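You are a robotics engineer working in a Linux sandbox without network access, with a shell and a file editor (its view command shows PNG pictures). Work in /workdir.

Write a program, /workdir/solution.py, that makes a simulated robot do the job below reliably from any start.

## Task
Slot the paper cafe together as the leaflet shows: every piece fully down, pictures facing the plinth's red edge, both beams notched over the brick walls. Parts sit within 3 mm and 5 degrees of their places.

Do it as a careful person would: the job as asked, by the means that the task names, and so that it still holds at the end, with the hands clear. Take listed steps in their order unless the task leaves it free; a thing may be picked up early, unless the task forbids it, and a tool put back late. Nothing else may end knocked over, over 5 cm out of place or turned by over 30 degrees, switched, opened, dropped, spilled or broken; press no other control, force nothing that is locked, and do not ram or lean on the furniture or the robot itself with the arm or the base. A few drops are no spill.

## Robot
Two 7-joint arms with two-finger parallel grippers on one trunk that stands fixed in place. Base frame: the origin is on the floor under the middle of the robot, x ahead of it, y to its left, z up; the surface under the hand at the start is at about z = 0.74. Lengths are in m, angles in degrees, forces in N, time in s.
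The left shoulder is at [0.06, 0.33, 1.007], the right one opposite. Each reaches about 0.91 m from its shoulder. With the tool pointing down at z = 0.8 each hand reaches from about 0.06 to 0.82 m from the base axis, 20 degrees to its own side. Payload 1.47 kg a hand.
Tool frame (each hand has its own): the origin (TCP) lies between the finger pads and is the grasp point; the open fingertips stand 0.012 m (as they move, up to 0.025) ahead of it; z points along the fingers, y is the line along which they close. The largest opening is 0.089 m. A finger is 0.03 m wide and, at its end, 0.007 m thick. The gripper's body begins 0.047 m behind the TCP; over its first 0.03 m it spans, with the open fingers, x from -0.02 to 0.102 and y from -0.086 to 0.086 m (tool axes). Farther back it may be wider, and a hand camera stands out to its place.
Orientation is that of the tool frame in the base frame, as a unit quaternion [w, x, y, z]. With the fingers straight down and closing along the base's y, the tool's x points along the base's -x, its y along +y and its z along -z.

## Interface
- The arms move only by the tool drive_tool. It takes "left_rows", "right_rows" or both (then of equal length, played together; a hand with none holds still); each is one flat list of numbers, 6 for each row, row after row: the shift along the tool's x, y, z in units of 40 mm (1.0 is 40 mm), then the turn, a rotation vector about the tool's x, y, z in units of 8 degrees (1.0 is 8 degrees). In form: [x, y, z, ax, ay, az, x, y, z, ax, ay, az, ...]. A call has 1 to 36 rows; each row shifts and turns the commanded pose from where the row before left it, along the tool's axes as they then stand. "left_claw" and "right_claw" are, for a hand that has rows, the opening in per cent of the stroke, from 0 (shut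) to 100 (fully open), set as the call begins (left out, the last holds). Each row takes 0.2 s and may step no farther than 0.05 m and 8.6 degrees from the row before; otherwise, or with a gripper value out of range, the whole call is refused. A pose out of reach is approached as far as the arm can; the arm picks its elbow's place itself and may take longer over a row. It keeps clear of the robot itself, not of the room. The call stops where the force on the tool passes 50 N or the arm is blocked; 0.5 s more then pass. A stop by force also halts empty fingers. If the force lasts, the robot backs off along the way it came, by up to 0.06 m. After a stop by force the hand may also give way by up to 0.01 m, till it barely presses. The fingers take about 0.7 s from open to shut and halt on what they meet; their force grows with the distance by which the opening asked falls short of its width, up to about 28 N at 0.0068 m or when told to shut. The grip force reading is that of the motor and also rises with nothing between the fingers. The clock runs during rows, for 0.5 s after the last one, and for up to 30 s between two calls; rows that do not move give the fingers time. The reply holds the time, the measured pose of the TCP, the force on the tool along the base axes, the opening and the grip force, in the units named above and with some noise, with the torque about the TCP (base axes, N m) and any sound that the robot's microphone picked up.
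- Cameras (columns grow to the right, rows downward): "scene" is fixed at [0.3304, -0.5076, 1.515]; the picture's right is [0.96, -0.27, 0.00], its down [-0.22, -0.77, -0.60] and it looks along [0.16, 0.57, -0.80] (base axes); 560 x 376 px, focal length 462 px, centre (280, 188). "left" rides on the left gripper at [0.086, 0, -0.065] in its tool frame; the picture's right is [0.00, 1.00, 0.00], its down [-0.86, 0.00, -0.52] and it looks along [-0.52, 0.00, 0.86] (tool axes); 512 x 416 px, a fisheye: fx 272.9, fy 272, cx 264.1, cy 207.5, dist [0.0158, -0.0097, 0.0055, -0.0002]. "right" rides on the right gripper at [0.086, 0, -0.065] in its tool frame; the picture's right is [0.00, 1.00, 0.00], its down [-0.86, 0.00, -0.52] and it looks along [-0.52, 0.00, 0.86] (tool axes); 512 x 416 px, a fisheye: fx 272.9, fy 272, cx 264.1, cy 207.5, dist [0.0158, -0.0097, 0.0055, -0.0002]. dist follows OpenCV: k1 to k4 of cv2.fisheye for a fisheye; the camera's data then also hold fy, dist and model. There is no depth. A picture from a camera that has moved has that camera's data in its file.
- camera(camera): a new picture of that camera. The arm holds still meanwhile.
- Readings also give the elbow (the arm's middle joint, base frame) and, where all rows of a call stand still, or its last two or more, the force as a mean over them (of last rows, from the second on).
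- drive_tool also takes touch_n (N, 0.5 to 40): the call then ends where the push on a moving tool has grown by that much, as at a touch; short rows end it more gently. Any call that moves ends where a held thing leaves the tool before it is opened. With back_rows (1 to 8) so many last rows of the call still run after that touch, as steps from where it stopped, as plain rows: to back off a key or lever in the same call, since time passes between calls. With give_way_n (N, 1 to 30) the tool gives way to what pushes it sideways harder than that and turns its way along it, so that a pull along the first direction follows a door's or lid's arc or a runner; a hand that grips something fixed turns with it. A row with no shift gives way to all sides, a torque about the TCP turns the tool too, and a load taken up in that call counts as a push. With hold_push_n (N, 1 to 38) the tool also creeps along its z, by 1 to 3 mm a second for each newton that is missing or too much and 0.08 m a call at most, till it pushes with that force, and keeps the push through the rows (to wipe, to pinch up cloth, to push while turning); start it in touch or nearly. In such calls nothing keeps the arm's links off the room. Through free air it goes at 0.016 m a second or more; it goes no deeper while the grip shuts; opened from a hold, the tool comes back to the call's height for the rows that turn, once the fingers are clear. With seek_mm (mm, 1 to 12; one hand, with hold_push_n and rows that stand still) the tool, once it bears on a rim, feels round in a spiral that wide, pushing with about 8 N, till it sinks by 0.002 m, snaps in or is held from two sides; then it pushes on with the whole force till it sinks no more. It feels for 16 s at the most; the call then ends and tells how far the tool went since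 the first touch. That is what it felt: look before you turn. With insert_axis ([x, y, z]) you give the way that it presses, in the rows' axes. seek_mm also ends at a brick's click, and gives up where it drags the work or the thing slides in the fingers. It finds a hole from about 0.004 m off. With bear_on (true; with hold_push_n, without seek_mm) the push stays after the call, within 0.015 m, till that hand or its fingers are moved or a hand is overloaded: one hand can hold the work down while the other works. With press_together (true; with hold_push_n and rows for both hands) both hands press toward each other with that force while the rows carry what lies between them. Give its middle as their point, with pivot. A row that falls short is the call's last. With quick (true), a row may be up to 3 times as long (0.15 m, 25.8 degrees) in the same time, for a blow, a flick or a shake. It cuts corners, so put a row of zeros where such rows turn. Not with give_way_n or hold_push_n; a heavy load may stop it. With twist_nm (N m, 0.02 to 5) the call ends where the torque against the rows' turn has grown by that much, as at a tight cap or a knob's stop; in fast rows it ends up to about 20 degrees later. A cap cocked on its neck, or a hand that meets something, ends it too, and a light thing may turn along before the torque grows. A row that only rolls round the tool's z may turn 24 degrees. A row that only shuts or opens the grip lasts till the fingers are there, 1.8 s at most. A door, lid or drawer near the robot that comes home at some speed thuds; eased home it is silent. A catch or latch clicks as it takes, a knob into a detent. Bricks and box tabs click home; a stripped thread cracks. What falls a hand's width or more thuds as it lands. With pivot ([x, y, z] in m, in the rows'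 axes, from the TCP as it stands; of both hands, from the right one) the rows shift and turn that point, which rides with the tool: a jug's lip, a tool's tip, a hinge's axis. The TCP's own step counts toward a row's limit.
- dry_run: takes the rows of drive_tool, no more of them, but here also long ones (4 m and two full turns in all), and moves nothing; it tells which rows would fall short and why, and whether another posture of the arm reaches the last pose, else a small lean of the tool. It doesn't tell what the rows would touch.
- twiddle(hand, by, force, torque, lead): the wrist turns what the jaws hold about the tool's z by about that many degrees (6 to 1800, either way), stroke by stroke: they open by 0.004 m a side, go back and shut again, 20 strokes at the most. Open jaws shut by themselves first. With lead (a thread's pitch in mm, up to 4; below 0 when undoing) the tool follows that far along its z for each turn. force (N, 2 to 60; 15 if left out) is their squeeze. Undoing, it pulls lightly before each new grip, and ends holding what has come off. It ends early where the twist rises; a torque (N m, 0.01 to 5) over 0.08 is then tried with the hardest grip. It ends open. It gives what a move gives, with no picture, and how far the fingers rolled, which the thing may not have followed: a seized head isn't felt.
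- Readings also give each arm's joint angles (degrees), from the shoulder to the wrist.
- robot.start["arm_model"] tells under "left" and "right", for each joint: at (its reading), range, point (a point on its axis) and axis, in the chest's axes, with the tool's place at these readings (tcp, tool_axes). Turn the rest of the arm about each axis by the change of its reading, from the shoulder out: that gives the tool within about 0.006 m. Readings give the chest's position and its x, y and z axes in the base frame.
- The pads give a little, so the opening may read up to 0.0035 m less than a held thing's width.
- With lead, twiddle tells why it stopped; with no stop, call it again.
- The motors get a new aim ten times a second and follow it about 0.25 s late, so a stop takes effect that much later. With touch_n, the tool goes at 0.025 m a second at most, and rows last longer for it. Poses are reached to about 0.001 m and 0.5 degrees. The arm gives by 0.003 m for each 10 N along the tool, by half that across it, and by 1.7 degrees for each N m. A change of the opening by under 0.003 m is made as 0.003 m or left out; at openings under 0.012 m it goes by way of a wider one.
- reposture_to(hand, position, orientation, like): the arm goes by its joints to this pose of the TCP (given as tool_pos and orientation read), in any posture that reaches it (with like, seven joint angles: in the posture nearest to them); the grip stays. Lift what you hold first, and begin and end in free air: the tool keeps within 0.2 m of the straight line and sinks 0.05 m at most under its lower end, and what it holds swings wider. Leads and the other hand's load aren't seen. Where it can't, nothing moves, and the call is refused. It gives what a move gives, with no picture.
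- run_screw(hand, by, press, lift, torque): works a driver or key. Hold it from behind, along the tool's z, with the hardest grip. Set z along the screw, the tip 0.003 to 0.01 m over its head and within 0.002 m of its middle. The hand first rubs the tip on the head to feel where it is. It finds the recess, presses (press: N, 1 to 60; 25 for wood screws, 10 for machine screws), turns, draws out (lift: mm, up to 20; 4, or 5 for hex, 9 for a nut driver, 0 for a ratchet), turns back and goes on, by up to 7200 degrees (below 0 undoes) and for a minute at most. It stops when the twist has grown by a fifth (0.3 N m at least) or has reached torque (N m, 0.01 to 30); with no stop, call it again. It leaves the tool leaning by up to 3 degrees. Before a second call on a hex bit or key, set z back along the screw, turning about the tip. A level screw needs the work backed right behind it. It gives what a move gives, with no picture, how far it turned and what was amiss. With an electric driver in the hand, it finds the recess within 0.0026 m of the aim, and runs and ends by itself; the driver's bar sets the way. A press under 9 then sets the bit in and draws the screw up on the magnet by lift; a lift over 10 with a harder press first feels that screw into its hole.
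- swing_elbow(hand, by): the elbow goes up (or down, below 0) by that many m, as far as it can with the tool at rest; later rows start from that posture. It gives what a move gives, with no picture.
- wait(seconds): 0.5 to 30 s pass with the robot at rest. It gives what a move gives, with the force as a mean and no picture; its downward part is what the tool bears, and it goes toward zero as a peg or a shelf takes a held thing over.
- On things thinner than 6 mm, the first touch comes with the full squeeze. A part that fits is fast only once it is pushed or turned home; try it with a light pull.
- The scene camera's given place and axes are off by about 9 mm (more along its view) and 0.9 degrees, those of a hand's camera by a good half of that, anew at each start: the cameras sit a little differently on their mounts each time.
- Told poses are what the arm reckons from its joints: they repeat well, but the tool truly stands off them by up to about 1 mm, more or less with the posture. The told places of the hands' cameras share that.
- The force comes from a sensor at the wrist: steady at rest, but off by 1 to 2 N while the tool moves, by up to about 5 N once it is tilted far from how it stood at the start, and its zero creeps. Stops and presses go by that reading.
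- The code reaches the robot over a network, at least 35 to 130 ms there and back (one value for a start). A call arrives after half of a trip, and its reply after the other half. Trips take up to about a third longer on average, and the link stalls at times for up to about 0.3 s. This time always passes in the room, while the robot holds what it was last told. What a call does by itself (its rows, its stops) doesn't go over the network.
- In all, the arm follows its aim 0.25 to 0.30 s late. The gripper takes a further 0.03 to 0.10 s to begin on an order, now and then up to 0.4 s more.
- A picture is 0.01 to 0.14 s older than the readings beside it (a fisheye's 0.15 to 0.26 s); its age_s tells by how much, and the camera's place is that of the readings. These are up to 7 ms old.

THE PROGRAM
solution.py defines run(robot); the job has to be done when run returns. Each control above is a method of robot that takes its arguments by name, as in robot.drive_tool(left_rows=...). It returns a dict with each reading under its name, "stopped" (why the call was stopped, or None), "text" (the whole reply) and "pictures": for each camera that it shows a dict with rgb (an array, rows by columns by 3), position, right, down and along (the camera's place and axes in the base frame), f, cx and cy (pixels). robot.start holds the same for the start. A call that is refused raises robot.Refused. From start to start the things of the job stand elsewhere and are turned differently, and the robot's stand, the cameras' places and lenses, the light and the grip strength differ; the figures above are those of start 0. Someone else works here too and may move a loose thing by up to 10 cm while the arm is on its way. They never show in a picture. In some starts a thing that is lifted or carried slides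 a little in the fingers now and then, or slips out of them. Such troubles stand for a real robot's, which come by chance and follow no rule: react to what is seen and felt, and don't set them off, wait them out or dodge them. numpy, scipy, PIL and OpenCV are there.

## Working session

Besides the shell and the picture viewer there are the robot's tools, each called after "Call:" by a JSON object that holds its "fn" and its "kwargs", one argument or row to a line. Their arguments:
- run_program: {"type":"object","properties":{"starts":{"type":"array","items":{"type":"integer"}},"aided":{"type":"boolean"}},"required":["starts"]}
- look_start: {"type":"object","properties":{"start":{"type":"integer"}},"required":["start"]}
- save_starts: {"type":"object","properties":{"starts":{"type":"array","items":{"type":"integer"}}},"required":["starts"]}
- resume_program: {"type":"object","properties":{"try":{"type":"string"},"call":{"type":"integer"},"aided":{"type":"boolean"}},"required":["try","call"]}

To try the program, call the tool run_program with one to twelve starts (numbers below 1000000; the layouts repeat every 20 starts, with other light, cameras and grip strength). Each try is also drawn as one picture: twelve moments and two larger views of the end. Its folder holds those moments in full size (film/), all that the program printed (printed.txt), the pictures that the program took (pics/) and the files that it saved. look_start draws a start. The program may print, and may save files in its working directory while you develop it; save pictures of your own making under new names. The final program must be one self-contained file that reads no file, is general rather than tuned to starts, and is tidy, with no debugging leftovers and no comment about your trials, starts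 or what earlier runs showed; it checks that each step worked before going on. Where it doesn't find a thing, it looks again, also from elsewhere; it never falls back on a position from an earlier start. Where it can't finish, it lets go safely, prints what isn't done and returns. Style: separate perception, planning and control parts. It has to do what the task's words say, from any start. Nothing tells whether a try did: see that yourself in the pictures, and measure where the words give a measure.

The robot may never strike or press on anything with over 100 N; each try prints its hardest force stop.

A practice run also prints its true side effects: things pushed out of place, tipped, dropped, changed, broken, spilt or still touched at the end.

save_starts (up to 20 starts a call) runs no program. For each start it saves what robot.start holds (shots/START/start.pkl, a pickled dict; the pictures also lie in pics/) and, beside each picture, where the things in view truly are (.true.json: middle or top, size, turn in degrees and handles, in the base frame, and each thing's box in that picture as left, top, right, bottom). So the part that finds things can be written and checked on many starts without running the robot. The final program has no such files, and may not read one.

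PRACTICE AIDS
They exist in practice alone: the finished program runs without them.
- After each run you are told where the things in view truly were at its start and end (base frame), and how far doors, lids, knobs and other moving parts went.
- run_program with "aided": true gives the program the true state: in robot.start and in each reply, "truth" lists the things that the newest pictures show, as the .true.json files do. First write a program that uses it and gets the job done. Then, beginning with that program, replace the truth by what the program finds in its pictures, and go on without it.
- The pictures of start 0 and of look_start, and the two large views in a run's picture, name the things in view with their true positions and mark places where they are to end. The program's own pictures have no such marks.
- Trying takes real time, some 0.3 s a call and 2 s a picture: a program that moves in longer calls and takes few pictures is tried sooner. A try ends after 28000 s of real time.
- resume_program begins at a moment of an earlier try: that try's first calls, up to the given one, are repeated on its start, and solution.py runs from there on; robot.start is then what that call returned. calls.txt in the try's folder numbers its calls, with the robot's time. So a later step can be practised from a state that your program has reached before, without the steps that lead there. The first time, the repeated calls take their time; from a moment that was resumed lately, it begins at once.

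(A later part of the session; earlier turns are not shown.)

```bash
cd /workdir; cat src/4_planning*
```

```text
# ---------------------------------------------------------------------------------------------
# Planning: the robot's shape and reach, paths, viewpoints and grasps
# ---------------------------------------------------------------------------------------------

FULL_GAP, GRASP_GAP, RELEASE_GAP, PAD = 89, 18, 12, 16
UPPER_ARM, FOREARM, WRIST_OFFSET, HAND_LENGTH = 297, 351, 76, 247
SAG, LIFT, HOVER = 26, 42, 32


def fingertip(gap):
    """How far the fingertips stand ahead of the tool's origin: they swing back as they open."""
    return 24.5 - 13 * ((gap / 2 + 5) ** 2 - 25) / 2425


PALM = [box((-36, 40), (-52, 52), (-155, -47)), box((-58, -30), (-21, 21), (-122, -80)),
        box((74, 114), (-21, 21), (-100, -60)), box((38, 95), (-10, 10), (-132, -88)),
        box((-48, 48), (-48, 48), (-290, -155))]
SLEEVE = [box((-48, 48), (-48, 48), (-FOREARM, 40))]


def hand_solids(gap, shut_to=None):
    """The hand, with the room that its fingers sweep if they shut to a smaller gap."""
    shut_to = gap if shut_to is None else shut_to
    tip = fingertip(shut_to)
    return [box((-PAD, PAD), (side * shut_to / 2, side * (gap / 2 + thick)), (tip - back, tip - front))
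            for thick, front, back in ((7, 0, 12), (12, 12, 42), (20, 42, 47), (31, 47, 54), (47, 54, 85))
            for side in (1, -1)] + PALM


def across(v, axis):
    return v - axis * (v * axis).sum(-1, keepdims=True)


def forearm(shoulder, tools):
    """The forearm's pose (at the wrist, z away from the raised elbow) and how far the arm is stretched."""
    axis = tools[..., :3, 2]
    above_hand, elbow = tools[..., :3, 3] - HAND_LENGTH * axis, shoulder + 200 * UP
    for _ in range(2):
        wrist = above_hand - WRIST_OFFSET * unit(across(above_hand - elbow, axis))
        stretch, span = norm(wrist - shoulder, axis=-1, keepdims=True), unit(wrist - shoulder)
        along = np.clip((stretch ** 2 + UPPER_ARM ** 2 - FOREARM ** 2) / (2 * stretch), -UPPER_ARM, UPPER_ARM)
        elbow = shoulder + span * along + unit(across(UP, span)) * np.sqrt(UPPER_ARM ** 2 - along ** 2)
    return frame(wrist, swing_to(UP, unit(wrist - elbow))), stretch[..., 0]


def swing_to(start, end):
    return unit(np.cross(start, end)) * np.degrees(np.arccos(np.clip(end @ start, -1, 1)))[..., None]


def strain(shoulder, tools, spare=1):
    """How awkward tool poses are for an arm: infinite beyond its limits, less some room to spare."""
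    pose, stretch = forearm(shoulder, tools)
    x, y, z = np.moveaxis((pose[..., None, :3, 2] @ tools[..., :3, :3])[..., 0, :], -1, 0)
    roll_room, bend = np.degrees(abs(np.arctan2(y, -x))), np.degrees(np.arccos(np.clip(z, -1, 1)))
    tilt = np.degrees(np.arccos(np.clip(-tools[..., 2, 2], -1, 1)))
    possible = ((stretch < 642 - 8 * spare) & (stretch > 170 + 20 * spare) & (roll_room > 8 + 10 * spare)
                & (bend > 12 + 8 * spare) & (bend < 150 - 10 * spare) & (tilt < 105))
    crossing = np.maximum(abs(tools[..., 1, 3] - shoulder[1]) - 300, 0)
    cost = (tilt / 45) ** 2 + np.maximum(stretch - 570, 0) / 80 + np.maximum(40 - roll_room, 0) / 50 + crossing / 300
    return np.where(possible, cost, np.inf)


def within_reach(shoulder, tool):
    """The pose, drawn towards the shoulder as far as that is needed."""
    towards = unit(across(shoulder - tool[:3, 3], UP))
    poses = frame(np.arange(0, 200, 8)[:, None] * towards) @ tool
    return poses[np.argmax(forearm(shoulder, poses)[1] < 630)]


def glide(shoulder, waypoints, step, turn):
    """Poses along waypoints, the first left out. The hand never rolls through the stop of its last joint."""
    tools = np.array(waypoints)
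    swing = swing_to(-UP, tools[:, :3, 2])
    camera_side = (frame(turn=-swing) @ tools)[:, :2, 0]
    elbow_side = (frame(turn=-swing) @ forearm(shoulder, tools)[0])[:, :2, 2]
    stop = np.degrees(np.arctan2(elbow_side[:, 1], elbow_side[:, 0]))
    yaw = stop + (np.degrees(np.arctan2(-camera_side[:, 1], -camera_side[:, 0])) - stop) % 360
    states, legs = np.column_stack([tools[:, :3, 3], swing, yaw]), []
    for start, end, length in zip(states, states[1:], np.broadcast_to(step, len(states) - 1)):
        change = end - start
        count = int(max(norm(change[:3]) / length, (norm(change[3:6]) + abs(change[6])) / turn)) + 1
        leg = np.linspace(start, end, count + 1)[1:]
        legs.append(nudge(leg[:, :6]) @ spin(z=leg[:, 6]) @ DOWN)
    return legs


# tool: its pose on the piece as it closes; grip: the same once closed; gap and width: the opening before and
# after; bite: how far the fingers overlap the piece; pitch: how far they turn it; lever: the piece's length
Grasp = namedtuple('Grasp', 'tool grip gap width bite pitch lever cost')


def face_grasps(art, angles, pitches):
    """Grasps by the two faces, from some angles round the outline. Pitched ones scoop under an edge."""
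    points, grasps = art.points[::7, :2], []
    for angle in angles:
        inward = -vector(np.sin(np.radians(angle)), np.cos(np.radians(angle)))
        sideways = vector(inward[1], -inward[0])
        deep, wide = points @ inward, (points - points.mean(0) * (0, 1)) @ sideways
        for offset in np.arange(-96, 97, 6 if art.width < 100 else 12):
            band = deep[abs(wide - offset) < PAD - 1]
            if not wide.min() + 4 < offset < wide.max() - 4:
                continue
            spot = inward * band.min() + sideways * (offset + points.mean(0)[1] * sideways[1])
            edge = frame((*spot, 0), (0, 0, 180 - angle)) @ spin(x=-90)
            for bite, pitch, roll in itertools.product((6, 9, *range(13, 38, 4)), pitches, (0, 180)):
                area = (band < band.min() + bite).sum() * 7 / art.SCALE ** 2
                if area > max(110, 13 * bite) and (not pitch or bite in (6, 9, 17)):
                    slope, lever = np.radians(pitch), deep.max() - band.min()
                    gap = GRASP_GAP + 4 * round(bite * np.tan(abs(slope)) / 4)
                    aside = np.sign(pitch) * (gap / 2 - 1.2 - THICKNESS / 2 / np.cos(slope))
                    cost = 10 / np.sqrt(bite) + 25 / np.sqrt(area) + abs(pitch) / 15 + abs(offset) / 25
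                    grasps.append((edge, roll, aside, gap, bite, pitch, lever, cost))
    edge, roll, aside, gap, bite, pitch, lever, cost = map(np.array, zip(*grasps))
    rolled, ahead = edge @ spin(z=roll), bite - fingertip(gap)
    return Grasp(rolled @ spin(x=pitch) @ shift(y=aside, z=ahead), rolled @ shift(z=ahead),
                 gap, np.full(len(gap), THICKNESS), bite, pitch, lever, cost)


def edge_grasps(art):
    """Pinches across two opposite edges, for a piece that lies flat."""
    points, grasps = art.points[::3], []
    for heading in (0, 90):
        along, wide = carry(spin(z=-heading), points)[:, :2].T
        for offset in np.arange(along.min() - 8, along.max() + 9, 2):
            band = abs(along - offset) < PAD - 1
            low, high = wide[band].min(), wide[band].max()
            sides = [along[band & (abs(wide - limit) < 1.2)] for limit in (low, high)]
            contact = min(side.max() for side in sides) - max(side.min() for side in sides)
            if high - low > 82 or contact < 6 or np.ptp(wide[abs(along - offset) < PAD + 2]) > high - low + 3:
                continue
            width = 2 * round((high - low) / 2)
            for flip, roll, bite in itertools.product((0, 180), (0, 180), (2.0, 4.0, 7.0)):
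                tool = (spin(z=heading) @ shift(offset, (low + high) / 2) @ spin(y=flip) @ spin(z=roll)
                        @ shift(z=bite - THICKNESS / 2 - fingertip(width)))
                cost = 4 + 3 / bite + 6 / contact + abs(offset - along.mean()) / 60
                grasps.append((tool, tool, min(width + 12, FULL_GAP), width, bite, 0, 0, cost))
    return grasps and Grasp(*map(np.array, zip(*grasps)))


def pick_out(grasps, index):
    return Grasp(*(field[index] for field in grasps))


def backed_off(tools, bite):
    return tools @ shift(z=-np.maximum(bite + 12, 25))


def scoop(tool, grasp):
    """Tool poses that tip a piece up about its far edge until it lies along the fingers."""
    angles = np.radians(grasp.pitch) * np.array([1, 0.75, 0.5, 0.25, 0])
    y, z = np.sin(angles[0]) - np.sin(angles), np.cos(angles[0]) - np.cos(angles)
    return tool @ shift(y=grasp.lever * y[1:], z=grasp.lever * z[1:])


class Scene:
    """All that is known to stand on the table."""

    def __init__(self):
        self.pieces = cafe_pieces()
        self.kit = kit_solids(self.pieces)
        self.unsurveyed = [box((x - 10, x + 10), (y - half, y + half), (BOARD_TOP, 100)) for x, y, half in RAILS]

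    def others(self, but):
        return [piece for piece in self.pieces if piece is not but and piece.pose is not None]

    def missing(self):
        return [piece for piece in self.pieces if piece.pose is None]

    def piece_solids(self, but=None):
        return [solid for piece in self.others(but) for solid in moved(piece.pose, piece.art.solids)]

    def solids(self, but=None):
        return [TABLE, *self.kit, *self.piece_solids(but)]

    def obstacles(self, but=None):
        return [*self.solids(but), LEAFLET, *self.unsurveyed]

    def drawn(self, but=None):
        return [*self.kit, *(moved(piece.pose, [piece.art.drawn])[0] for piece in self.others(but))]


def load_solids(arm):
    return moved(inv(arm.grip), arm.held.art.solids) if arm.held else []


def arm_solids(shoulder, tool, hand):
    return moved(tool, hand) + moved(forearm(shoulder, tool)[0], SLEEVE)


class Planner:
    """Plans for arms in a scene. It reads the arms' state and moves nothing."""

    def __init__(self, scene):
        self.scene, self.grasp_sets = scene, {}

    def room(self, arm, tools, movers, mind_other=True):
        """For each tool pose, how much room each part has beyond its margin from each obstacle."""
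        rooms = [gaps(tools, movers, [*self.scene.obstacles(), *arm.columns], 8) - 5]
        if mind_other:
            other = arm.other
            parts = arm_solids(other.shoulder, other.pose, hand_solids(other.gap) + load_solids(other))
            rooms += [gaps(tools, movers, parts, 24) - 20, gaps(forearm(arm.shoulder, tools)[0], SLEEVE, parts, 24) - 20]
        return np.concatenate([room.reshape(len(tools), -1) for room in rooms], 1)

    def routes(self, arm, goal, gap):
        """Free ways to a goal, the lowest first. A carried piece is given room to sag in the fingers."""
        start, load = arm.pose, load_solids(arm)
        sagged = [solid for part in (0.5, 1) for solid in moved(frame(-start[2, :3] * SAG * part), load)]
        movers = hand_solids(max(gap, arm.gap), min(gap, arm.gap)) + load + sagged
        if self.room(arm, goal[None], hand_solids(gap) + load).min() < -19:
            return
        allowed = np.minimum(self.room(arm, np.array([start, goal]), movers).min(0), 0) - 0.5
        for way in self.ways(arm, start, goal):
            way = [pose for before, pose in zip([start, *way], way) if pose is goal or sum(apart(before, pose)) > 1]
            tools = np.concatenate(glide(arm.shoulder, [start, *way], 8, 4))
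            if np.isfinite(strain(arm.shoulder, tools[2:], 0)).all() and (self.room(arm, tools, movers) > allowed).all():
                yield way

    @staticmethod
    def ways(arm, start, goal):
        def lifted(pose, height):
            return within_reach(arm.shoulder, shift(z=max(height - pose[2, 3], 0)) @ pose)

        yield [goal]
        for rise in (0, 15, 35, 60, 90, 130):
            height = max(start[2, 3], goal[2, 3]) + rise
            first, last = lifted(start, height), lifted(goal, height)
            low = lifted(start, start[2, 3] + 12)
            for lane in goal[0, 3] + np.array([0, -20, 20, -45, 45] if arm.held else []):
                entry = frame((lane - goal[0, 3], start[1, 3] - goal[1, 3], 0)) @ last
                yield [first, within_reach(arm.shoulder, entry), shift(x=lane - goal[0, 3]) @ last, last, goal]
            yield [first, last, goal]
            yield [low, first, last, goal]
        yield [lifted(start, 200), arm.home, lifted(goal, 200), goal]

    def viewpoints(self, arm, points, faces, distance, gap, near=None, earlier=(), but=None):
        """Tool poses from which the arm's camera sees the points, and the plinth if it can; the best first.
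        Faces are the directions that the points are best seen from; earlier cameras are kept away from."""
        count, middle, near = 5000, points.mean(0), arm.pose if near is None else near
        turns = frame(turn=RANDOM.normal(size=(count, 3)) * (17, 17, 0)) @ spin(z=RANDOM.uniform(0, 360, count))
        sight = unit(vector(*RANDOM.uniform(-0.5, 0.5, (2, count)), 1)) * RANDOM.uniform(*distance, (count, 1))
        tools = turns @ DOWN
        tools[:, :3, 3] = middle - (tools @ arm.mount @ frame(sight))[:, :3, 3]
        tools[0] = arm.pose
        cameras = (tools @ arm.mount)[:, :3, 3]
        bearing, away = unit(cameras - middle), norm(cameras - middle, axis=-1)
        quality = np.clip((bearing @ np.transpose(faces)).max(-1) / 0.9, 0, 1) * np.minimum(distance[0] / away, 1) ** 0.7
        for camera in earlier:
            quality *= np.minimum(norm(bearing - unit(camera - middle), axis=-1) / 0.8, 1)
        travel, turn = apart(near, tools)
        cost = 0.15 * strain(arm.shoulder, tools) + travel / 1500 + turn / 900
        best = np.argsort(cost - quality)[:400]
        best = best[np.isfinite(cost[best])]
        hand = hand_solids(gap) + load_solids(arm)
        best = best[self.room(arm, tools[best], moved(np.eye(4), hand_solids(gap, 0) + load_solids(arm), 5)).min(-1) > 0][:120]
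        other = arm.other
        blocking = self.scene.solids(but) + moved(other.pose, hand_solids(other.gap), 2)
        corners = vector(*combinations(range(-3, 5), range(-5, 6, 2)), 0.1) * SQUARE
        seen, chequer = (visible(arm.mount, tools[best], spots, hand, blocking) for spots in (points, corners))
        score = quality[best] * seen.mean(-1) / max(seen.mean(-1).max(initial=0), 0.05) - cost[best]
        chequer &= unit(cameras[best, None] - corners)[..., 2] > 0.45
        score += 0.3 * np.minimum(chequer.sum(-1) / 16, 1) * (norm(middle[:2]) < 130)
        return tools[best[np.argsort(-score)]][:8]

    def grasps_of(self, art):
        """The grasps that can seat a cutout, and all those that can pick it up."""
        if art not in self.grasp_sets:
            sets = [face_grasps(art, range(0, 360, 15), (0, 15, -15, 28, -28, 38, -38, 48, -48)), edge_grasps(art)]
            every = Grasp(*map(np.concatenate, zip(*filter(None, sets))))
            self.grasp_sets[art] = tuple(pick_out(grasps, gaps(grasps.grip, PALM, art.solids, 5).min((1, 2)) > 4)
                                         for grasps in (face_grasps(art, (0, 10, -10, 20, -20, 30, -30), [0]), every))
        return self.grasp_sets[art]

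    def seating(self, arm, piece, grips):
        """For each grip: the cost of seating the piece with it (infinite if that can't be done), and the seat."""
        costs = np.full((len(piece.seats), len(grips)), np.inf)
        for cost, seat in zip(costs, piece.seats):
            tools = seat @ grips
            high = shift(z=piece.depth + HOVER) @ tools
            cost[:] = np.maximum(strain(arm.shoulder, tools), strain(arm.shoulder, high))
            cost += np.where((abs(grips[:, 2, 1]) > 0.99) & (grips[:, 1, 2] < -0.7), 0, np.inf)
            cost += np.maximum(abs((grips @ shift(z=12))[:, 0, 3]) - max(piece.art.tab / 2, 12), 0) / 8
            index = np.nonzero(np.isfinite(cost))[0]
            for pose in (tools, backed_off(tools, 10), high):
                if len(index):
                    room = gaps(pose[index], hand_solids(RELEASE_GAP), self.scene.obstacles(piece), 4).min((1, 2))
                    cost[index] += np.where(room > 1.5, (4 - room) / 8, np.inf)
        return costs.min(0), np.array(piece.seats)[costs.argmin(0)]

    def reaching(self, arm, piece, pose, grasps, extra=()):
        """For each grasp: the cost of taking the piece at a pose with it, infinite if the hand doesn't fit."""
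        tools, obstacles = pose @ grasps.tool, [*self.scene.obstacles(piece), *extra]
        before, after = backed_off(tools, grasps.bite), shift(z=LIFT) @ tools
        cost = np.max([strain(arm.shoulder, poses) for poses in (tools, before, after)], 0)
        for gap, width in set(zip(grasps.gap, grasps.width)):
            for poses, shut_to in ((tools, width), (tools @ shift(z=-12), gap), (before, gap), (after, width)):
                index = np.nonzero(np.isfinite(cost) & (grasps.gap == gap) & (grasps.width == width))[0]
                if len(index):
                    room = gaps(poses[index], hand_solids(gap, shut_to), obstacles, 4).min((1, 2))
                    cost[index] += np.where(room > 0.2, (4 - room) / 6, np.inf)
        return cost

    def takeovers(self, taker, piece, grip, width):
        """The seating grasps that leave the giver's hand room, the best first."""
        grasps = self.grasps_of(piece.art)[0]
        giver = moved(grip, hand_solids(min(width + 12, FULL_GAP), width))
        room = np.min([gaps(tools, hand_solids(GRASP_GAP + 6, THICKNESS), giver, 6).min((1, 2))
                       for tools in (grasps.tool, backed_off(grasps.tool, grasps.bite))], 0)
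        grasps = pick_out(grasps, room > 3)
        cost = grasps.cost + self.seating(taker, piece, grasps.grip)[0] if len(grasps.cost) else grasps.cost
        return pick_out(grasps._replace(cost=cost), np.argsort(cost)[:np.isfinite(cost).sum()])

    def grasp(self, arms, piece, pose, whim=0):
        """The best arm and grasp for a piece at a pose: one that can seat it, else one to hand it over from.
        Whim varies the choice, so that what has failed isn't simply repeated."""
        options = []
        for direct, grasps in zip((True, False), self.grasps_of(piece.art)):
            for arm in arms:
                bound = grasps.cost + strain(arm.shoulder, pose @ grasps.tool) + whim * RANDOM.random(len(grasps.cost))
                order = np.argsort(bound)[:np.isfinite(bound).sum()]
                found = 0
                for index in np.array_split(order, len(order) // 300 + 1) if len(order) else []:
                    batch = pick_out(grasps, index)
                    cost = bound[index] + self.reaching(arm, piece, pose, batch)
                    seating, seats = self.seating(arm, piece, batch.grip)
                    seating += apart(pose @ batch.grip, seats @ batch.grip)[1] / 400
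                    for i in np.argsort(cost + (seating if direct else np.minimum(seating, 8)))[:12]:
                        grasp = pick_out(batch, i)
                        if np.isfinite(cost[i]) and not direct and not arm.other.held:
                            onward = self.takeovers(arm.other, piece, grasp.grip, grasp.width).cost
                            seating[i] = min(seating[i], 2 + onward.min(initial=np.inf))
                        if np.isfinite(cost[i] + seating[i]):
                            options.append((cost[i] + seating[i], arm, grasp))
                            found += 1
                    if found >= 12:
                        break
            if options and min(option[0] for option in options) < 9:
                break
        return min(options, key=lambda option: option[0])[1:] if options else None

    def meetings(self, giver, taker):
        """Pairs of tool poses at which one hand can take a piece over from the other, the best first."""
        count, piece = 12000, giver.held
        grasps = self.takeovers(taker, piece, giver.grip, giver.gap)
        if not len(grasps.cost):
            return
        grasps = pick_out(grasps, np.minimum(RANDOM.geometric(0.12, count), len(grasps.cost)) - 1)
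        between = (giver.shoulder + taker.shoulder) / 2 * (1, 1, 0)
        middles = between + RANDOM.uniform((270, -130, 60), (480, 130, 220), (count, 3))
        poses = frame(middles, Rotation.random(count, RANDOM).as_rotvec(degrees=True)) @ inv(piece.art.centre)
        gives, takes = poses @ giver.grip, poses @ grasps.tool
        spread = (forearm(giver.shoulder, gives)[0] - forearm(taker.shoulder, takes)[0])[:, 1, 3] * giver.side
        cost = grasps.cost + np.maximum(250 - spread, 0) / 60 + middles[:, 2] / 150
        for arm, tools in ((giver, gives), (taker, takes)):
            cost += np.maximum(strain(arm.shoulder, tools, 2.5), strain(arm.shoulder, tools @ shift(z=-50), 2))
        cost += apart(giver.pose, gives)[1] / 200
        for i in np.argsort(cost)[:min(np.isfinite(cost).sum(), 150)]:
            holding, taking = hand_solids(giver.gap) + load_solids(giver), hand_solids(GRASP_GAP + 6)
            if (self.room(giver, gives[i, None], moved(np.eye(4), holding, 20), False).min() > 0
                    and self.room(taker, takes[i, None], moved(np.eye(4), taking, 15), False).min() > 0
                    and gaps(np.eye(4)[None], arm_solids(giver.shoulder, gives[i], PALM[-1:]),
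                             arm_solids(taker.shoulder, takes[i], PALM[-1:])).min() > 35):
                yield gives[i], takes[i]


def visible(mount, tools, points, hand, blocking):
    """Which points the camera on a hand sees from each tool pose."""
    if not len(tools):
        return np.zeros((0, len(points)), bool)
    x, y, z = np.moveaxis(carry(inv(tools @ mount), points), -1, 0)
    seen = (np.hypot(x, y) < 1.15 * z) & (abs(y) < 0.8 * z)
    for solids, origins, spots in ((hand, mount[:3, 3], carry(inv(tools), points)),
                                   (blocking, (tools @ mount)[:, None, :3, 3], points)):
        rays, distance = unit(spots - origins), norm(spots - origins, axis=-1)
        for solid in solids:
            seen &= strike(solid, origins, rays)[0] > distance - 2
    return seen


def next_poke(misses, play):
    """Where (along and across a slot) to try next: the spot most likely to fit, given where it didn't."""
    spots = vector(*combinations(np.arange(-2, 2.1, 0.25), np.arange(-4, 4.1, 0.4)))
    odds = np.exp(-0.5 * norm(spots / (0.65, 1.2), axis=-1) ** 2)

    def fits(at):
        return np.prod(1 / (1 + np.exp((abs(spots - at) - 1) / 0.2)), -1)

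    for miss in misses:
        odds *= 1 - 0.9 * fits(miss / play)
    return max(spots, key=lambda spot: odds @ fits(spot)) * play
```

```bash
cd /workdir; cat src/5_control*; cat dev/tail.py dev/lib.py dev/ed.py dev/mk.sh
```

```text
# ---------------------------------------------------------------------------------------------
# Control: one arm's moves, each checked against its readings
# ---------------------------------------------------------------------------------------------

SIDEWAYS_GIVE, CLEAR_HEIGHT = 0.15, 230
POSTURE = [0, -30, 0, 135, 0, 70, -130]


class Setback(Exception):
    """A step did not work. What is known of the scene has been updated, and the job can go on."""


class Arm:
    """An arm with its hand and camera. Poses are in the kit's frame, as this arm's own camera finds it."""

    def __init__(self, robot, name, readings):
        self.robot, self.name, self.readings = robot, name, readings
        self.side = 1 if name == 'left' else -1
        self.other, self.held, self.grip, self.width = None, None, None, 0
        self.kit, self.chest = np.eye(4), frame(np.multiply(readings['chest position'], 1000))
        self.mount = inv(self.measured()) @ View(robot.start['pictures'][name]).told
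        self.take_bearings()

    def read(self, key):
        return np.array(self.readings[f'{self.name}_{key}'], float)

    def measured(self):
        turn = Rotation.from_quat(np.roll(self.read('orientation'), -1)).as_rotvec(degrees=True)
        return frame(1000 * self.read('tool_pos'), turn)

    def take_bearings(self):
        """Rows count from the commanded pose, which isn't told: aim is an estimate of it, doubt its variance."""
        self.aim, self.doubt = self.measured(), 1.0

    @property
    def pose(self):
        return inv(self.kit) @ self.measured()

    @property
    def gap(self):
        return 1000 * float(self.read('finger_gap'))

    @property
    def load(self):
        """The pose of the piece in the hand."""
        return self.pose @ inv(self.grip)

    @property
    def shoulder(self):
        return (inv(self.kit) @ self.chest @ shift(60, 330 * self.side))[:3, 3]

    @property
    def home(self):
        return inv(self.kit) @ self.chest @ frame((310, 370 * self.side, 30), (0, 0, 30 * self.side)) @ DOWN

    @property
    def columns(self):
        return moved(inv(self.kit) @ self.chest, [box((-20, 140), (250 * side, 410 * side), (-300, 100)) for side in (1, -1)])

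    def rows(self, waypoints, step, turn=8.3, pause=1):
        at, rows = inv(self.kit) @ self.aim, []
        for leg in glide(self.shoulder, [at, *waypoints], step, turn):
            steps = six_of(inv(np.concatenate([at[None], leg[:-1]])) @ leg) / (40, 40, 40, 8, 8, 8)
            rows, at = [*rows, *steps, *np.zeros((pause, 6))], leg[-1]
        return rows

    def can_follow(self, waypoints):
        try:
            reply = self.robot.dry_run(**{f'{self.name}_rows': np.ravel(self.rows(waypoints, 150, 40, 0)).tolist()})
        except self.robot.Refused:
            return False
        return 'fall short' not in reply['text']

    def play(self, rows, gap=None, touch=None):
        """Plays rows. Returns whether they ended at a touch; raises Setback at any other stop."""
        options = {} if gap is None else {f'{self.name}_claw': min(100 * gap / FULL_GAP, 100)}
        if touch:
            options['touch_n'] = touch
        for first in range(0, len(rows), 36):
            options[f'{self.name}_rows'] = np.ravel(rows[first:first + 36]).tolist()
            reply = self.robot.drive_tool(**options)
            self.readings.update(reply)
            stopped = reply['stopped']
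            if stopped:
                self.take_bearings()
            if self.held and (self.gap < max(1.2, self.width - 6) or 'left the tool' in (stopped or '')):
                self.take_bearings()
                self.held.lose(self.load)
                self.held = None
                raise Setback('it slipped out of the fingers')
            if stopped and not (touch and 'was asked' in stopped):
                raise Setback(f'the {self.name} arm was stopped: {stopped}')
            if stopped:
                return True
        return False

    def drive(self, waypoints, step=45, gap=None, touch=None, pressing=False):
        """Goes through waypoints and makes sure that it has arrived. Returns whether it stopped at a touch."""
        if self.play(self.rows(waypoints, step, pause=0 if touch else 1), gap, touch):
            return True
        goal, before = self.kit @ waypoints[-1], self.aim
        distance, angle = apart(goal, self.measured())
        self.aim = goal
        if distance > (8 if pressing else 3) or angle > 3:
            self.take_bearings()
            raise Setback(f'the {self.name} arm fell short of its goal')
        if not pressing:
            self.doubt += (apart(before, goal)[0] / 150) ** 2
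            trust = self.doubt / (self.doubt + 1)
            self.aim = goal @ nudge(trust * six_of(inv(goal) @ self.measured()))
            self.doubt *= 1 - trust
        return False

    def step_by(self, offset, step, **options):
        return self.drive([frame(offset) @ inv(self.kit) @ self.aim], step, **options)

    def set_gap(self, gap):
        self.play(np.zeros((4, 6)), gap)

    def force(self):
        """The steady force on the tool, along the kit's axes."""
        self.play(np.zeros((2, 6)))
        return self.read('mean force') @ self.kit[:3, :3]

    def close_on(self, piece, grip, width):
        self.set_gap(0)
        if not max(1.8, width - 6) < self.gap < width + 5:
            return False
        self.held, self.grip, self.width, piece.pose = piece, grip, self.gap, None
        return True

    def release(self, gap):
        self.held = None
        self.set_gap(gap)

    def wound_up(self):
        return (abs(self.read('joint angles') - POSTURE)[[0, 2, 4]] > 50).any()

    def rise(self):
        """Goes straight up until it is clear of all that stands on the table."""
        self.play(self.rows([shift(z=max(CLEAR_HEIGHT - self.pose[2, 3], 0)) @ self.pose], 15))
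        self.take_bearings()
        if self.pose[2, 3] < CLEAR_HEIGHT - 40:
            raise Setback(f'the {self.name} arm cannot rise')

    def unfold(self):
        """Goes home by its joints, into the elbow-up posture that the planner assumes."""
        home = self.kit @ self.home
        self.readings.update(self.robot.reposture_to(
            hand=self.name, position=(home[:3, 3] / 1000).tolist(), like=POSTURE,
            orientation=np.roll(Rotation.from_matrix(home[:3, :3]).as_quat(), 1).tolist()))
        self.take_bearings()

    def view(self):
        view = View(self.robot.camera(camera=self.name)['pictures'][self.name])
        view.pose = self.pose @ self.mount
        return view

    def insert(self, seat):
        """Feels the held piece into its seat. Returns whether it is fully down."""
        piece, misses = self.held, []
        play = np.array([1.3, 0.5] if piece.art.tab else [3, 3])
        entered = piece.depth - 3 if piece.art.tab else NOTCH_DEPTH - 4
        for _ in range(5):
            along, over = next_poke(misses, play)
            above, inside, beyond = seat @ shift(along, np.array([piece.depth + 3, entered - 1, -3]), over) @ self.grip
            if misses:
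                self.drive([above], 10)
            self.drive([above, inside, beyond], (5, 1.3, 2), touch=4.5, pressing=True)
            foot = (inv(seat) @ self.load)[:3, 3]
            if 2 < foot[1] < entered:
                self.drive([beyond], 1.3, touch=9, pressing=True)
                foot = (inv(seat) @ self.load)[:3, 3]
            if foot[1] < entered:
                return foot[1] < 2.5
            misses.append(foot[[0, 2]])
        return False

    def press_and_release(self, free_force):
        """Lets go of a seated piece while pressing it flat on its foot, with no push to the side."""
        push = self.force() - free_force
        self.step_by((*np.clip(SIDEWAYS_GIVE * push[:2], -1, 1), -np.clip(2 - 0.3 * push[2], 0, 2)), 1, pressing=True)
        self.release(RELEASE_GAP)
        self.step_by((0, 0, TAB_DEPTH + HOVER), 15)


# ======================= development tail (never in the final file) =======================
import time, pickle, traceback, functools
np.set_printoptions(precision=1, suppress=True, linewidth=220)
DEV = dict(depth=0, t=0.0, calls=0, views=[], builder=None, truth=None, events=[])
def say(*a):
    print(f"{DEV['t']:6.1f} #{DEV['calls']:<4d}" + '  ' * DEV['depth'], *a)
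def brief(a):
    if isinstance(a, (Arm, Piece)): return a.name
    if isinstance(a, Sighting): return f'S({six_of(a.pose)} gain {a.gain:.2f} like {a.likeness:.2f} cover {a.cover:.2f})'
    if isinstance(a, Grasp) and np.ndim(a.gap) == 0: return f'G({six_of(a.tool)} gap {a.gap} w {a.width} bite {a.bite} pitch {a.pitch})'
    if isinstance(a, tuple): return '(' + ', '.join(map(brief, a)) + ')'
    if isinstance(a, (bool, np.bool_, str)): return str(a)
    if isinstance(a, (int, float, np.floating)): return f'{a:.1f}'
    return ''
def traced(cls, *names):
    for name in names:
        def wrap(f, name=name):
            @functools.wraps(f)
            def g(self, *a, **k):
                say('>', name, getattr(self, 'name', ''), *[s for s in map(brief, a) if s])
                DEV['depth'] += 1; c = time.process_time()
                try:
                    r = f(self, *a, **k)
                finally:
                    DEV['depth'] -= 1
                if brief(r): say('<', name, brief(r), f'cpu {time.process_time() - c:.1f}')
                return r
            return g
        setattr(cls, name, wrap(getattr(cls, name)))
class Spy:
    def __init__(self, robot):
        self.r, self.start, self.Refused = robot, robot.start, robot.Refused
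    def __getattr__(self, name):
        def call(**k):
            DEV['calls'] += 1
            if DEV['calls'] > DEV.get('limit', 900): raise RuntimeError('too many calls')
            try:
                reply = getattr(self.r, name)(**k)
            except self.Refused as e:
                say('!! refused', name, e); raise
            DEV['t'] = reply.get('t', DEV['t'])
            if name == 'camera' and 'truth' in reply: DEV['truth'] = reply['truth']
            if name == 'dry_run' and 'fall short' in reply['text']: say('dry:', reply['text'][:200])
            if name == 'drive_tool':
                side = 'left' if 'left_rows' in k else 'right'
                arm = DEV['builder'].arms[side == 'right']
                if reply['stopped'] or 'touch_n' in k or 'sound' in reply or side + '_claw' in k and arm.held is None and k[side + '_claw'] == 0:
                    arm.readings.update(reply)
                    foot = six_of(inv(arm.held.seat) @ arm.load) if arm.held else ''
                    say('.', side, 'stop:', (reply['stopped'] or '-')[:70], 'F', np.array(reply[side + '_force']), f'gap {arm.gap:.1f}', foot, reply.get('sound', ''))
            return reply
        return call
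def truth_of(piece):
    things = DEV['truth']
    if not things: return ''
    things = things['things'] if isinstance(things, dict) else things
    key = piece.name.replace('left ', '').replace('right ', '')
    plinth = [t for t in things if 'plinth' in t['name']]
    if plinth: DEV['plinth'] = np.array(plinth[0]['centre']) * 1000 + (0, 0, 8)
    if 'plinth' not in DEV: return ''
    return ' | '.join(f"{np.array(t['centre']) * 1000 - DEV['plinth']} yaw {t['yaw']} tilt {t['tilt']}" for t in things if key in t['name'])
def told(piece, pose):
    c = (pose @ piece.art.centre)[:3, 3]
    say('=', piece.name, 'centre', c, 'yaw', f'{np.degrees(np.arctan2(pose[1, 0], pose[0, 0])):.1f}', 'tilt', f'{np.degrees(np.arccos(np.clip(pose[2, 1], -1, 1))):.1f}', ' TRUE', truth_of(piece))
def after(cls, name, hook):
    f = getattr(cls, name)
    def g(self, *a, **k):
        r = f(self, *a, **k); hook(self, r, *a, **k); return r
    setattr(cls, name, g)
def keep_view(self, view, arm, sought=None):
    DEV['views'].append(dict(call=DEV['calls'], arm=arm.name, rgb=np.uint8(view.rgb), focal=view.focal, centre=view.centre, dist=view.distortion, pose=view.pose,
        sought=sought and sought.name, pieces={p.name: p.pose for p in self.scene.pieces}, truth=DEV['truth'], plinth=DEV.get('plinth'),
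        arms=[dict(pose=a.pose, gap=a.gap, grip=a.grip, held=a.held and a.held.name, kit=a.kit, mount=a.mount) for a in self.arms]))
after(Builder, 'look', keep_view)
after(Builder, 'settle_view', lambda s, r, arm, view, kit, sought: say('view', arm.name, 'plinth', None if kit is None else np.round(six_of(kit), 2).tolist()))
after(Builder, 'calibrate', lambda s, r, arm: say('kit', six_of(arm.kit), 'mount', six_of(arm.mount)))
after(Builder, 'survey', lambda s, r: [told(p, p.pose) for p in s.scene.pieces if p.pose is not None])
after(Builder, 'measure_grip', lambda s, r, arm, **k: (told(arm.held, arm.load), say('grip', six_of(arm.grip))))
after(Builder, 'check', lambda s, r, p, v: (say('check', brief(r)), told(p, r.pose)))
after(Builder, 'look_before_taking', lambda s, r, arm, p, g: told(p, p.pose))
after(Builder, 'search', lambda s, r, p: told(p, p.pose))
for name in ('near', 'in_rails', 'anywhere'):
    after(Finder, name, lambda s, r, *a, name=name: say(name, brief(r)))
traced(Builder, 'locate_kit', 'calibrate', 'survey', 'search', 'measure_grip', 'choose_grasp', 'fetch', 'straighten', 'let_go', 'place', 'wall_lean', 'hand_over', 'set_down', 'inspect', 'finish')
traced(Arm, 'insert', 'unfold', 'rise')
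after(Builder, 'park', lambda s, r, arm, *a: say('parked', arm.name, arm.read('joint angles').round()))
def run(robot):
    spy = Spy(robot)
    builder = DEV['builder'] = Builder(spy)
    try:
        try:
            builder.build()
        except (Setback, robot.Refused) as reason:
            print(f'Cannot go on: {reason}')
        builder.finish()
    except Exception:
        print(traceback.format_exc())
    pickle.dump(DEV['views'], open('views.pkl', 'wb'))
    print('cpu', time.process_time(), 'calls', DEV['calls'], 'attempts', [p.attempts for p in builder.scene.pieces])
import glob, pickle, time, sys
src=''.join(open(f).read() for f in sorted(glob.glob('/workdir/src/[1-9]_*.py')))
open('/workdir/dev/whole.py','w').write(src)
sys.path.insert(0,'/workdir/dev')
from whole import *
np.set_printoptions(precision=2, suppress=True, linewidth=200)
def mm(T): T=T.copy(); T[:3,3]*=1000; return T
def tool_of(r,arm):
    w,x,y,z=r[arm+'_orientation']; return frame(np.multiply(r[arm+'_tool_pos'],1000),Rotation.from_quat([x,y,z,w]).as_rotvec(degrees=True))
KEY={'espresso':'espresso machine','dresser':'dresser','plant':'pot plant','counter':'counter','bluechair':'blue chair','table':'round table','redchair':'red chair','flowers':'flower box','chalkboard':'chalkboard','striped':'striped wall','brickL':'left brick wall','brickR':'right brick wall','bunting':'bunting beam','awning':'awning beam'}
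RAILAT={'espresso':(30,-175),'dresser':(30,-265),'counter':(30,255),'plant':(30,160),'bluechair':(-45,160),'table':(-45,290),'chalkboard':(-45,222),'redchair':(-45,-165),'flowers':(-45,-270),'striped':(127,0),'brickL':(120,222),'brickR':(120,-222),'bunting':(-110,222),'awning':(-110,-222)}
def outline(img,view,art,pose,col=(0,255,0),k=1):
    cs,_=cv2.findContours(art.mask,cv2.RETR_EXTERNAL,cv2.CHAIN_APPROX_NONE)
    c=cs[0][::4,0]/art.SCALE-(art.width/2,0)
    z=1.5*np.sign((inv(pose)@view.pose)[2,3])
    uv=view.pixels(carry(inv(view.pose)@pose,vector(c[:,0],c[:,1],z)))
    cv2.polylines(img,[np.int32((uv+.5)*k*8)],True,col,1,cv2.LINE_AA,3)
def load_view(d):
    pic=dict(rgb=d['rgb'],f=d['focal'][0],fy=d['focal'][1],cx=d['centre'][0],cy=d['centre'][1],model='fisheye',dist=list(d['dist'][:4][::-1]),right=[1,0,0],down=[0,1,0],along=[0,0,1],position=[0,0,0])
    v=View(pic); v.pose=d['pose']; return v
def hands_of(d):
    return [s for a in d['arms'] for s in moved(a['pose'],hand_solids(a['gap']),1.5)]
def scene_of(d):
    sc=Scene()
    for p in sc.pieces: p.pose=d['pieces'][p.name]
    return sc
def named(sc,name): return next((p for p in sc.pieces if p.name==name),None)
def expected_view(d):
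    v=load_view(d); sc=scene_of(d); v.expect(sc.drawn(named(sc,d['sought'])),hands_of(d)); return v,sc
def panel(v):
    nov=cv2.cvtColor(np.uint8(v.novelty*255),cv2.COLOR_GRAY2RGB); nov[v.depth==0]=(255,0,0)
    return np.uint8(v.rgb),nov
def save(name,rows):
    cv2.imwrite('/workdir/view/'+name+'.png',np.vstack([np.hstack(r) for r in rows])[:,:,::-1])
def views_of(run): return pickle.load(open(glob.glob(f'/workdir/runs/{run}*/views.pkl')[0],'rb'))
def true_rail(p):
    key={v:k for k,v in KEY.items()}[p.name]; x,y=RAILAT[key]; return shift(x,y,BOARD_TOP)@STANDING
def unwarp(v,art,pose,k=4,pad=4):
    xs=np.arange(-art.width/2-pad,art.width/2+pad,1/k); ys=np.arange(art.height+pad,-pad,-1/k)
    z=1.5*np.sign((inv(pose)@v.pose)[2,3])
    P=vector(*np.meshgrid(xs,ys),z); uv=v.pixels(carry(inv(v.pose)@pose,P))
    return np.uint8(lookup(v.rgb,uv))
def drawing(art,k=4,pad=4):
    xs=np.arange(-art.width/2-pad,art.width/2+pad,1/k); ys=np.arange(art.height+pad,-pad,-1/k)
    uv=vector(*np.meshgrid((xs+art.width/2)*art.SCALE,ys*art.SCALE))
    return lookup(art.picture*art.mask[...,None],uv)
def fit_h(rows):
    W=max(sum(i.shape[1] for i in r) for r in rows); out=[]
    for r in rows:
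        H=max(i.shape[0] for i in r); row=np.hstack([np.pad(i,((0,H-i.shape[0]),(0,0),(0,0))) for i in r]); out.append([np.pad(row,((0,0),(0,W-row.shape[1]),(0,0)))])
    return out
class Stub:
    def __init__(s,a,side,sc):
        s.side=side; s.name='left' if side>0 else 'right'; s.kit=a['kit']; s.mount=a['mount']; s.pose=a['pose']; s.gap=a['gap']; s.grip=a['grip']; s.held=named(sc,a['held']); s.chest=shift(z=1007); s.width=s.gap
    shoulder,home,columns,load=Arm.shoulder,Arm.home,Arm.columns,Arm.load
def stubs(d):
    sc=scene_of(d); sc.unsurveyed=[]; L,R=Stub(d['arms'][0],1,sc),Stub(d['arms'][1],-1,sc); L.other,R.other=R,L
    return sc,Planner(sc),L,R
def sub(path, old, new):
    path='/workdir/src/'+[f for f in __import__('os').listdir('/workdir/src') if f.startswith(str(path))][0] if isinstance(path,int) else path
    s=open(path).read()
    assert s.count(old)==1, (path, s.count(old), old)
    open(path,'w').write(s.replace(old,new))
def between(path, start, end, new):
    path='/workdir/src/'+[f for f in __import__('os').listdir('/workdir/src') if f.startswith(str(path))][0] if isinstance(path,int) else path
    s=open(path).read()
    assert s.count(start)==1, (path, s.count(start), start)
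    a=s.index(start); b=s.index(end,a+1) if end else len(s)
    open(path,'w').write(s[:a]+new+s[b:])
#!/bin/bash
cd /workdir; cat src/[1-9]_*.py "$@" > solution.py; python -m pyflakes solution.py 2>/dev/null; python -c "import ast;ast.parse(open('solution.py').read())"
```

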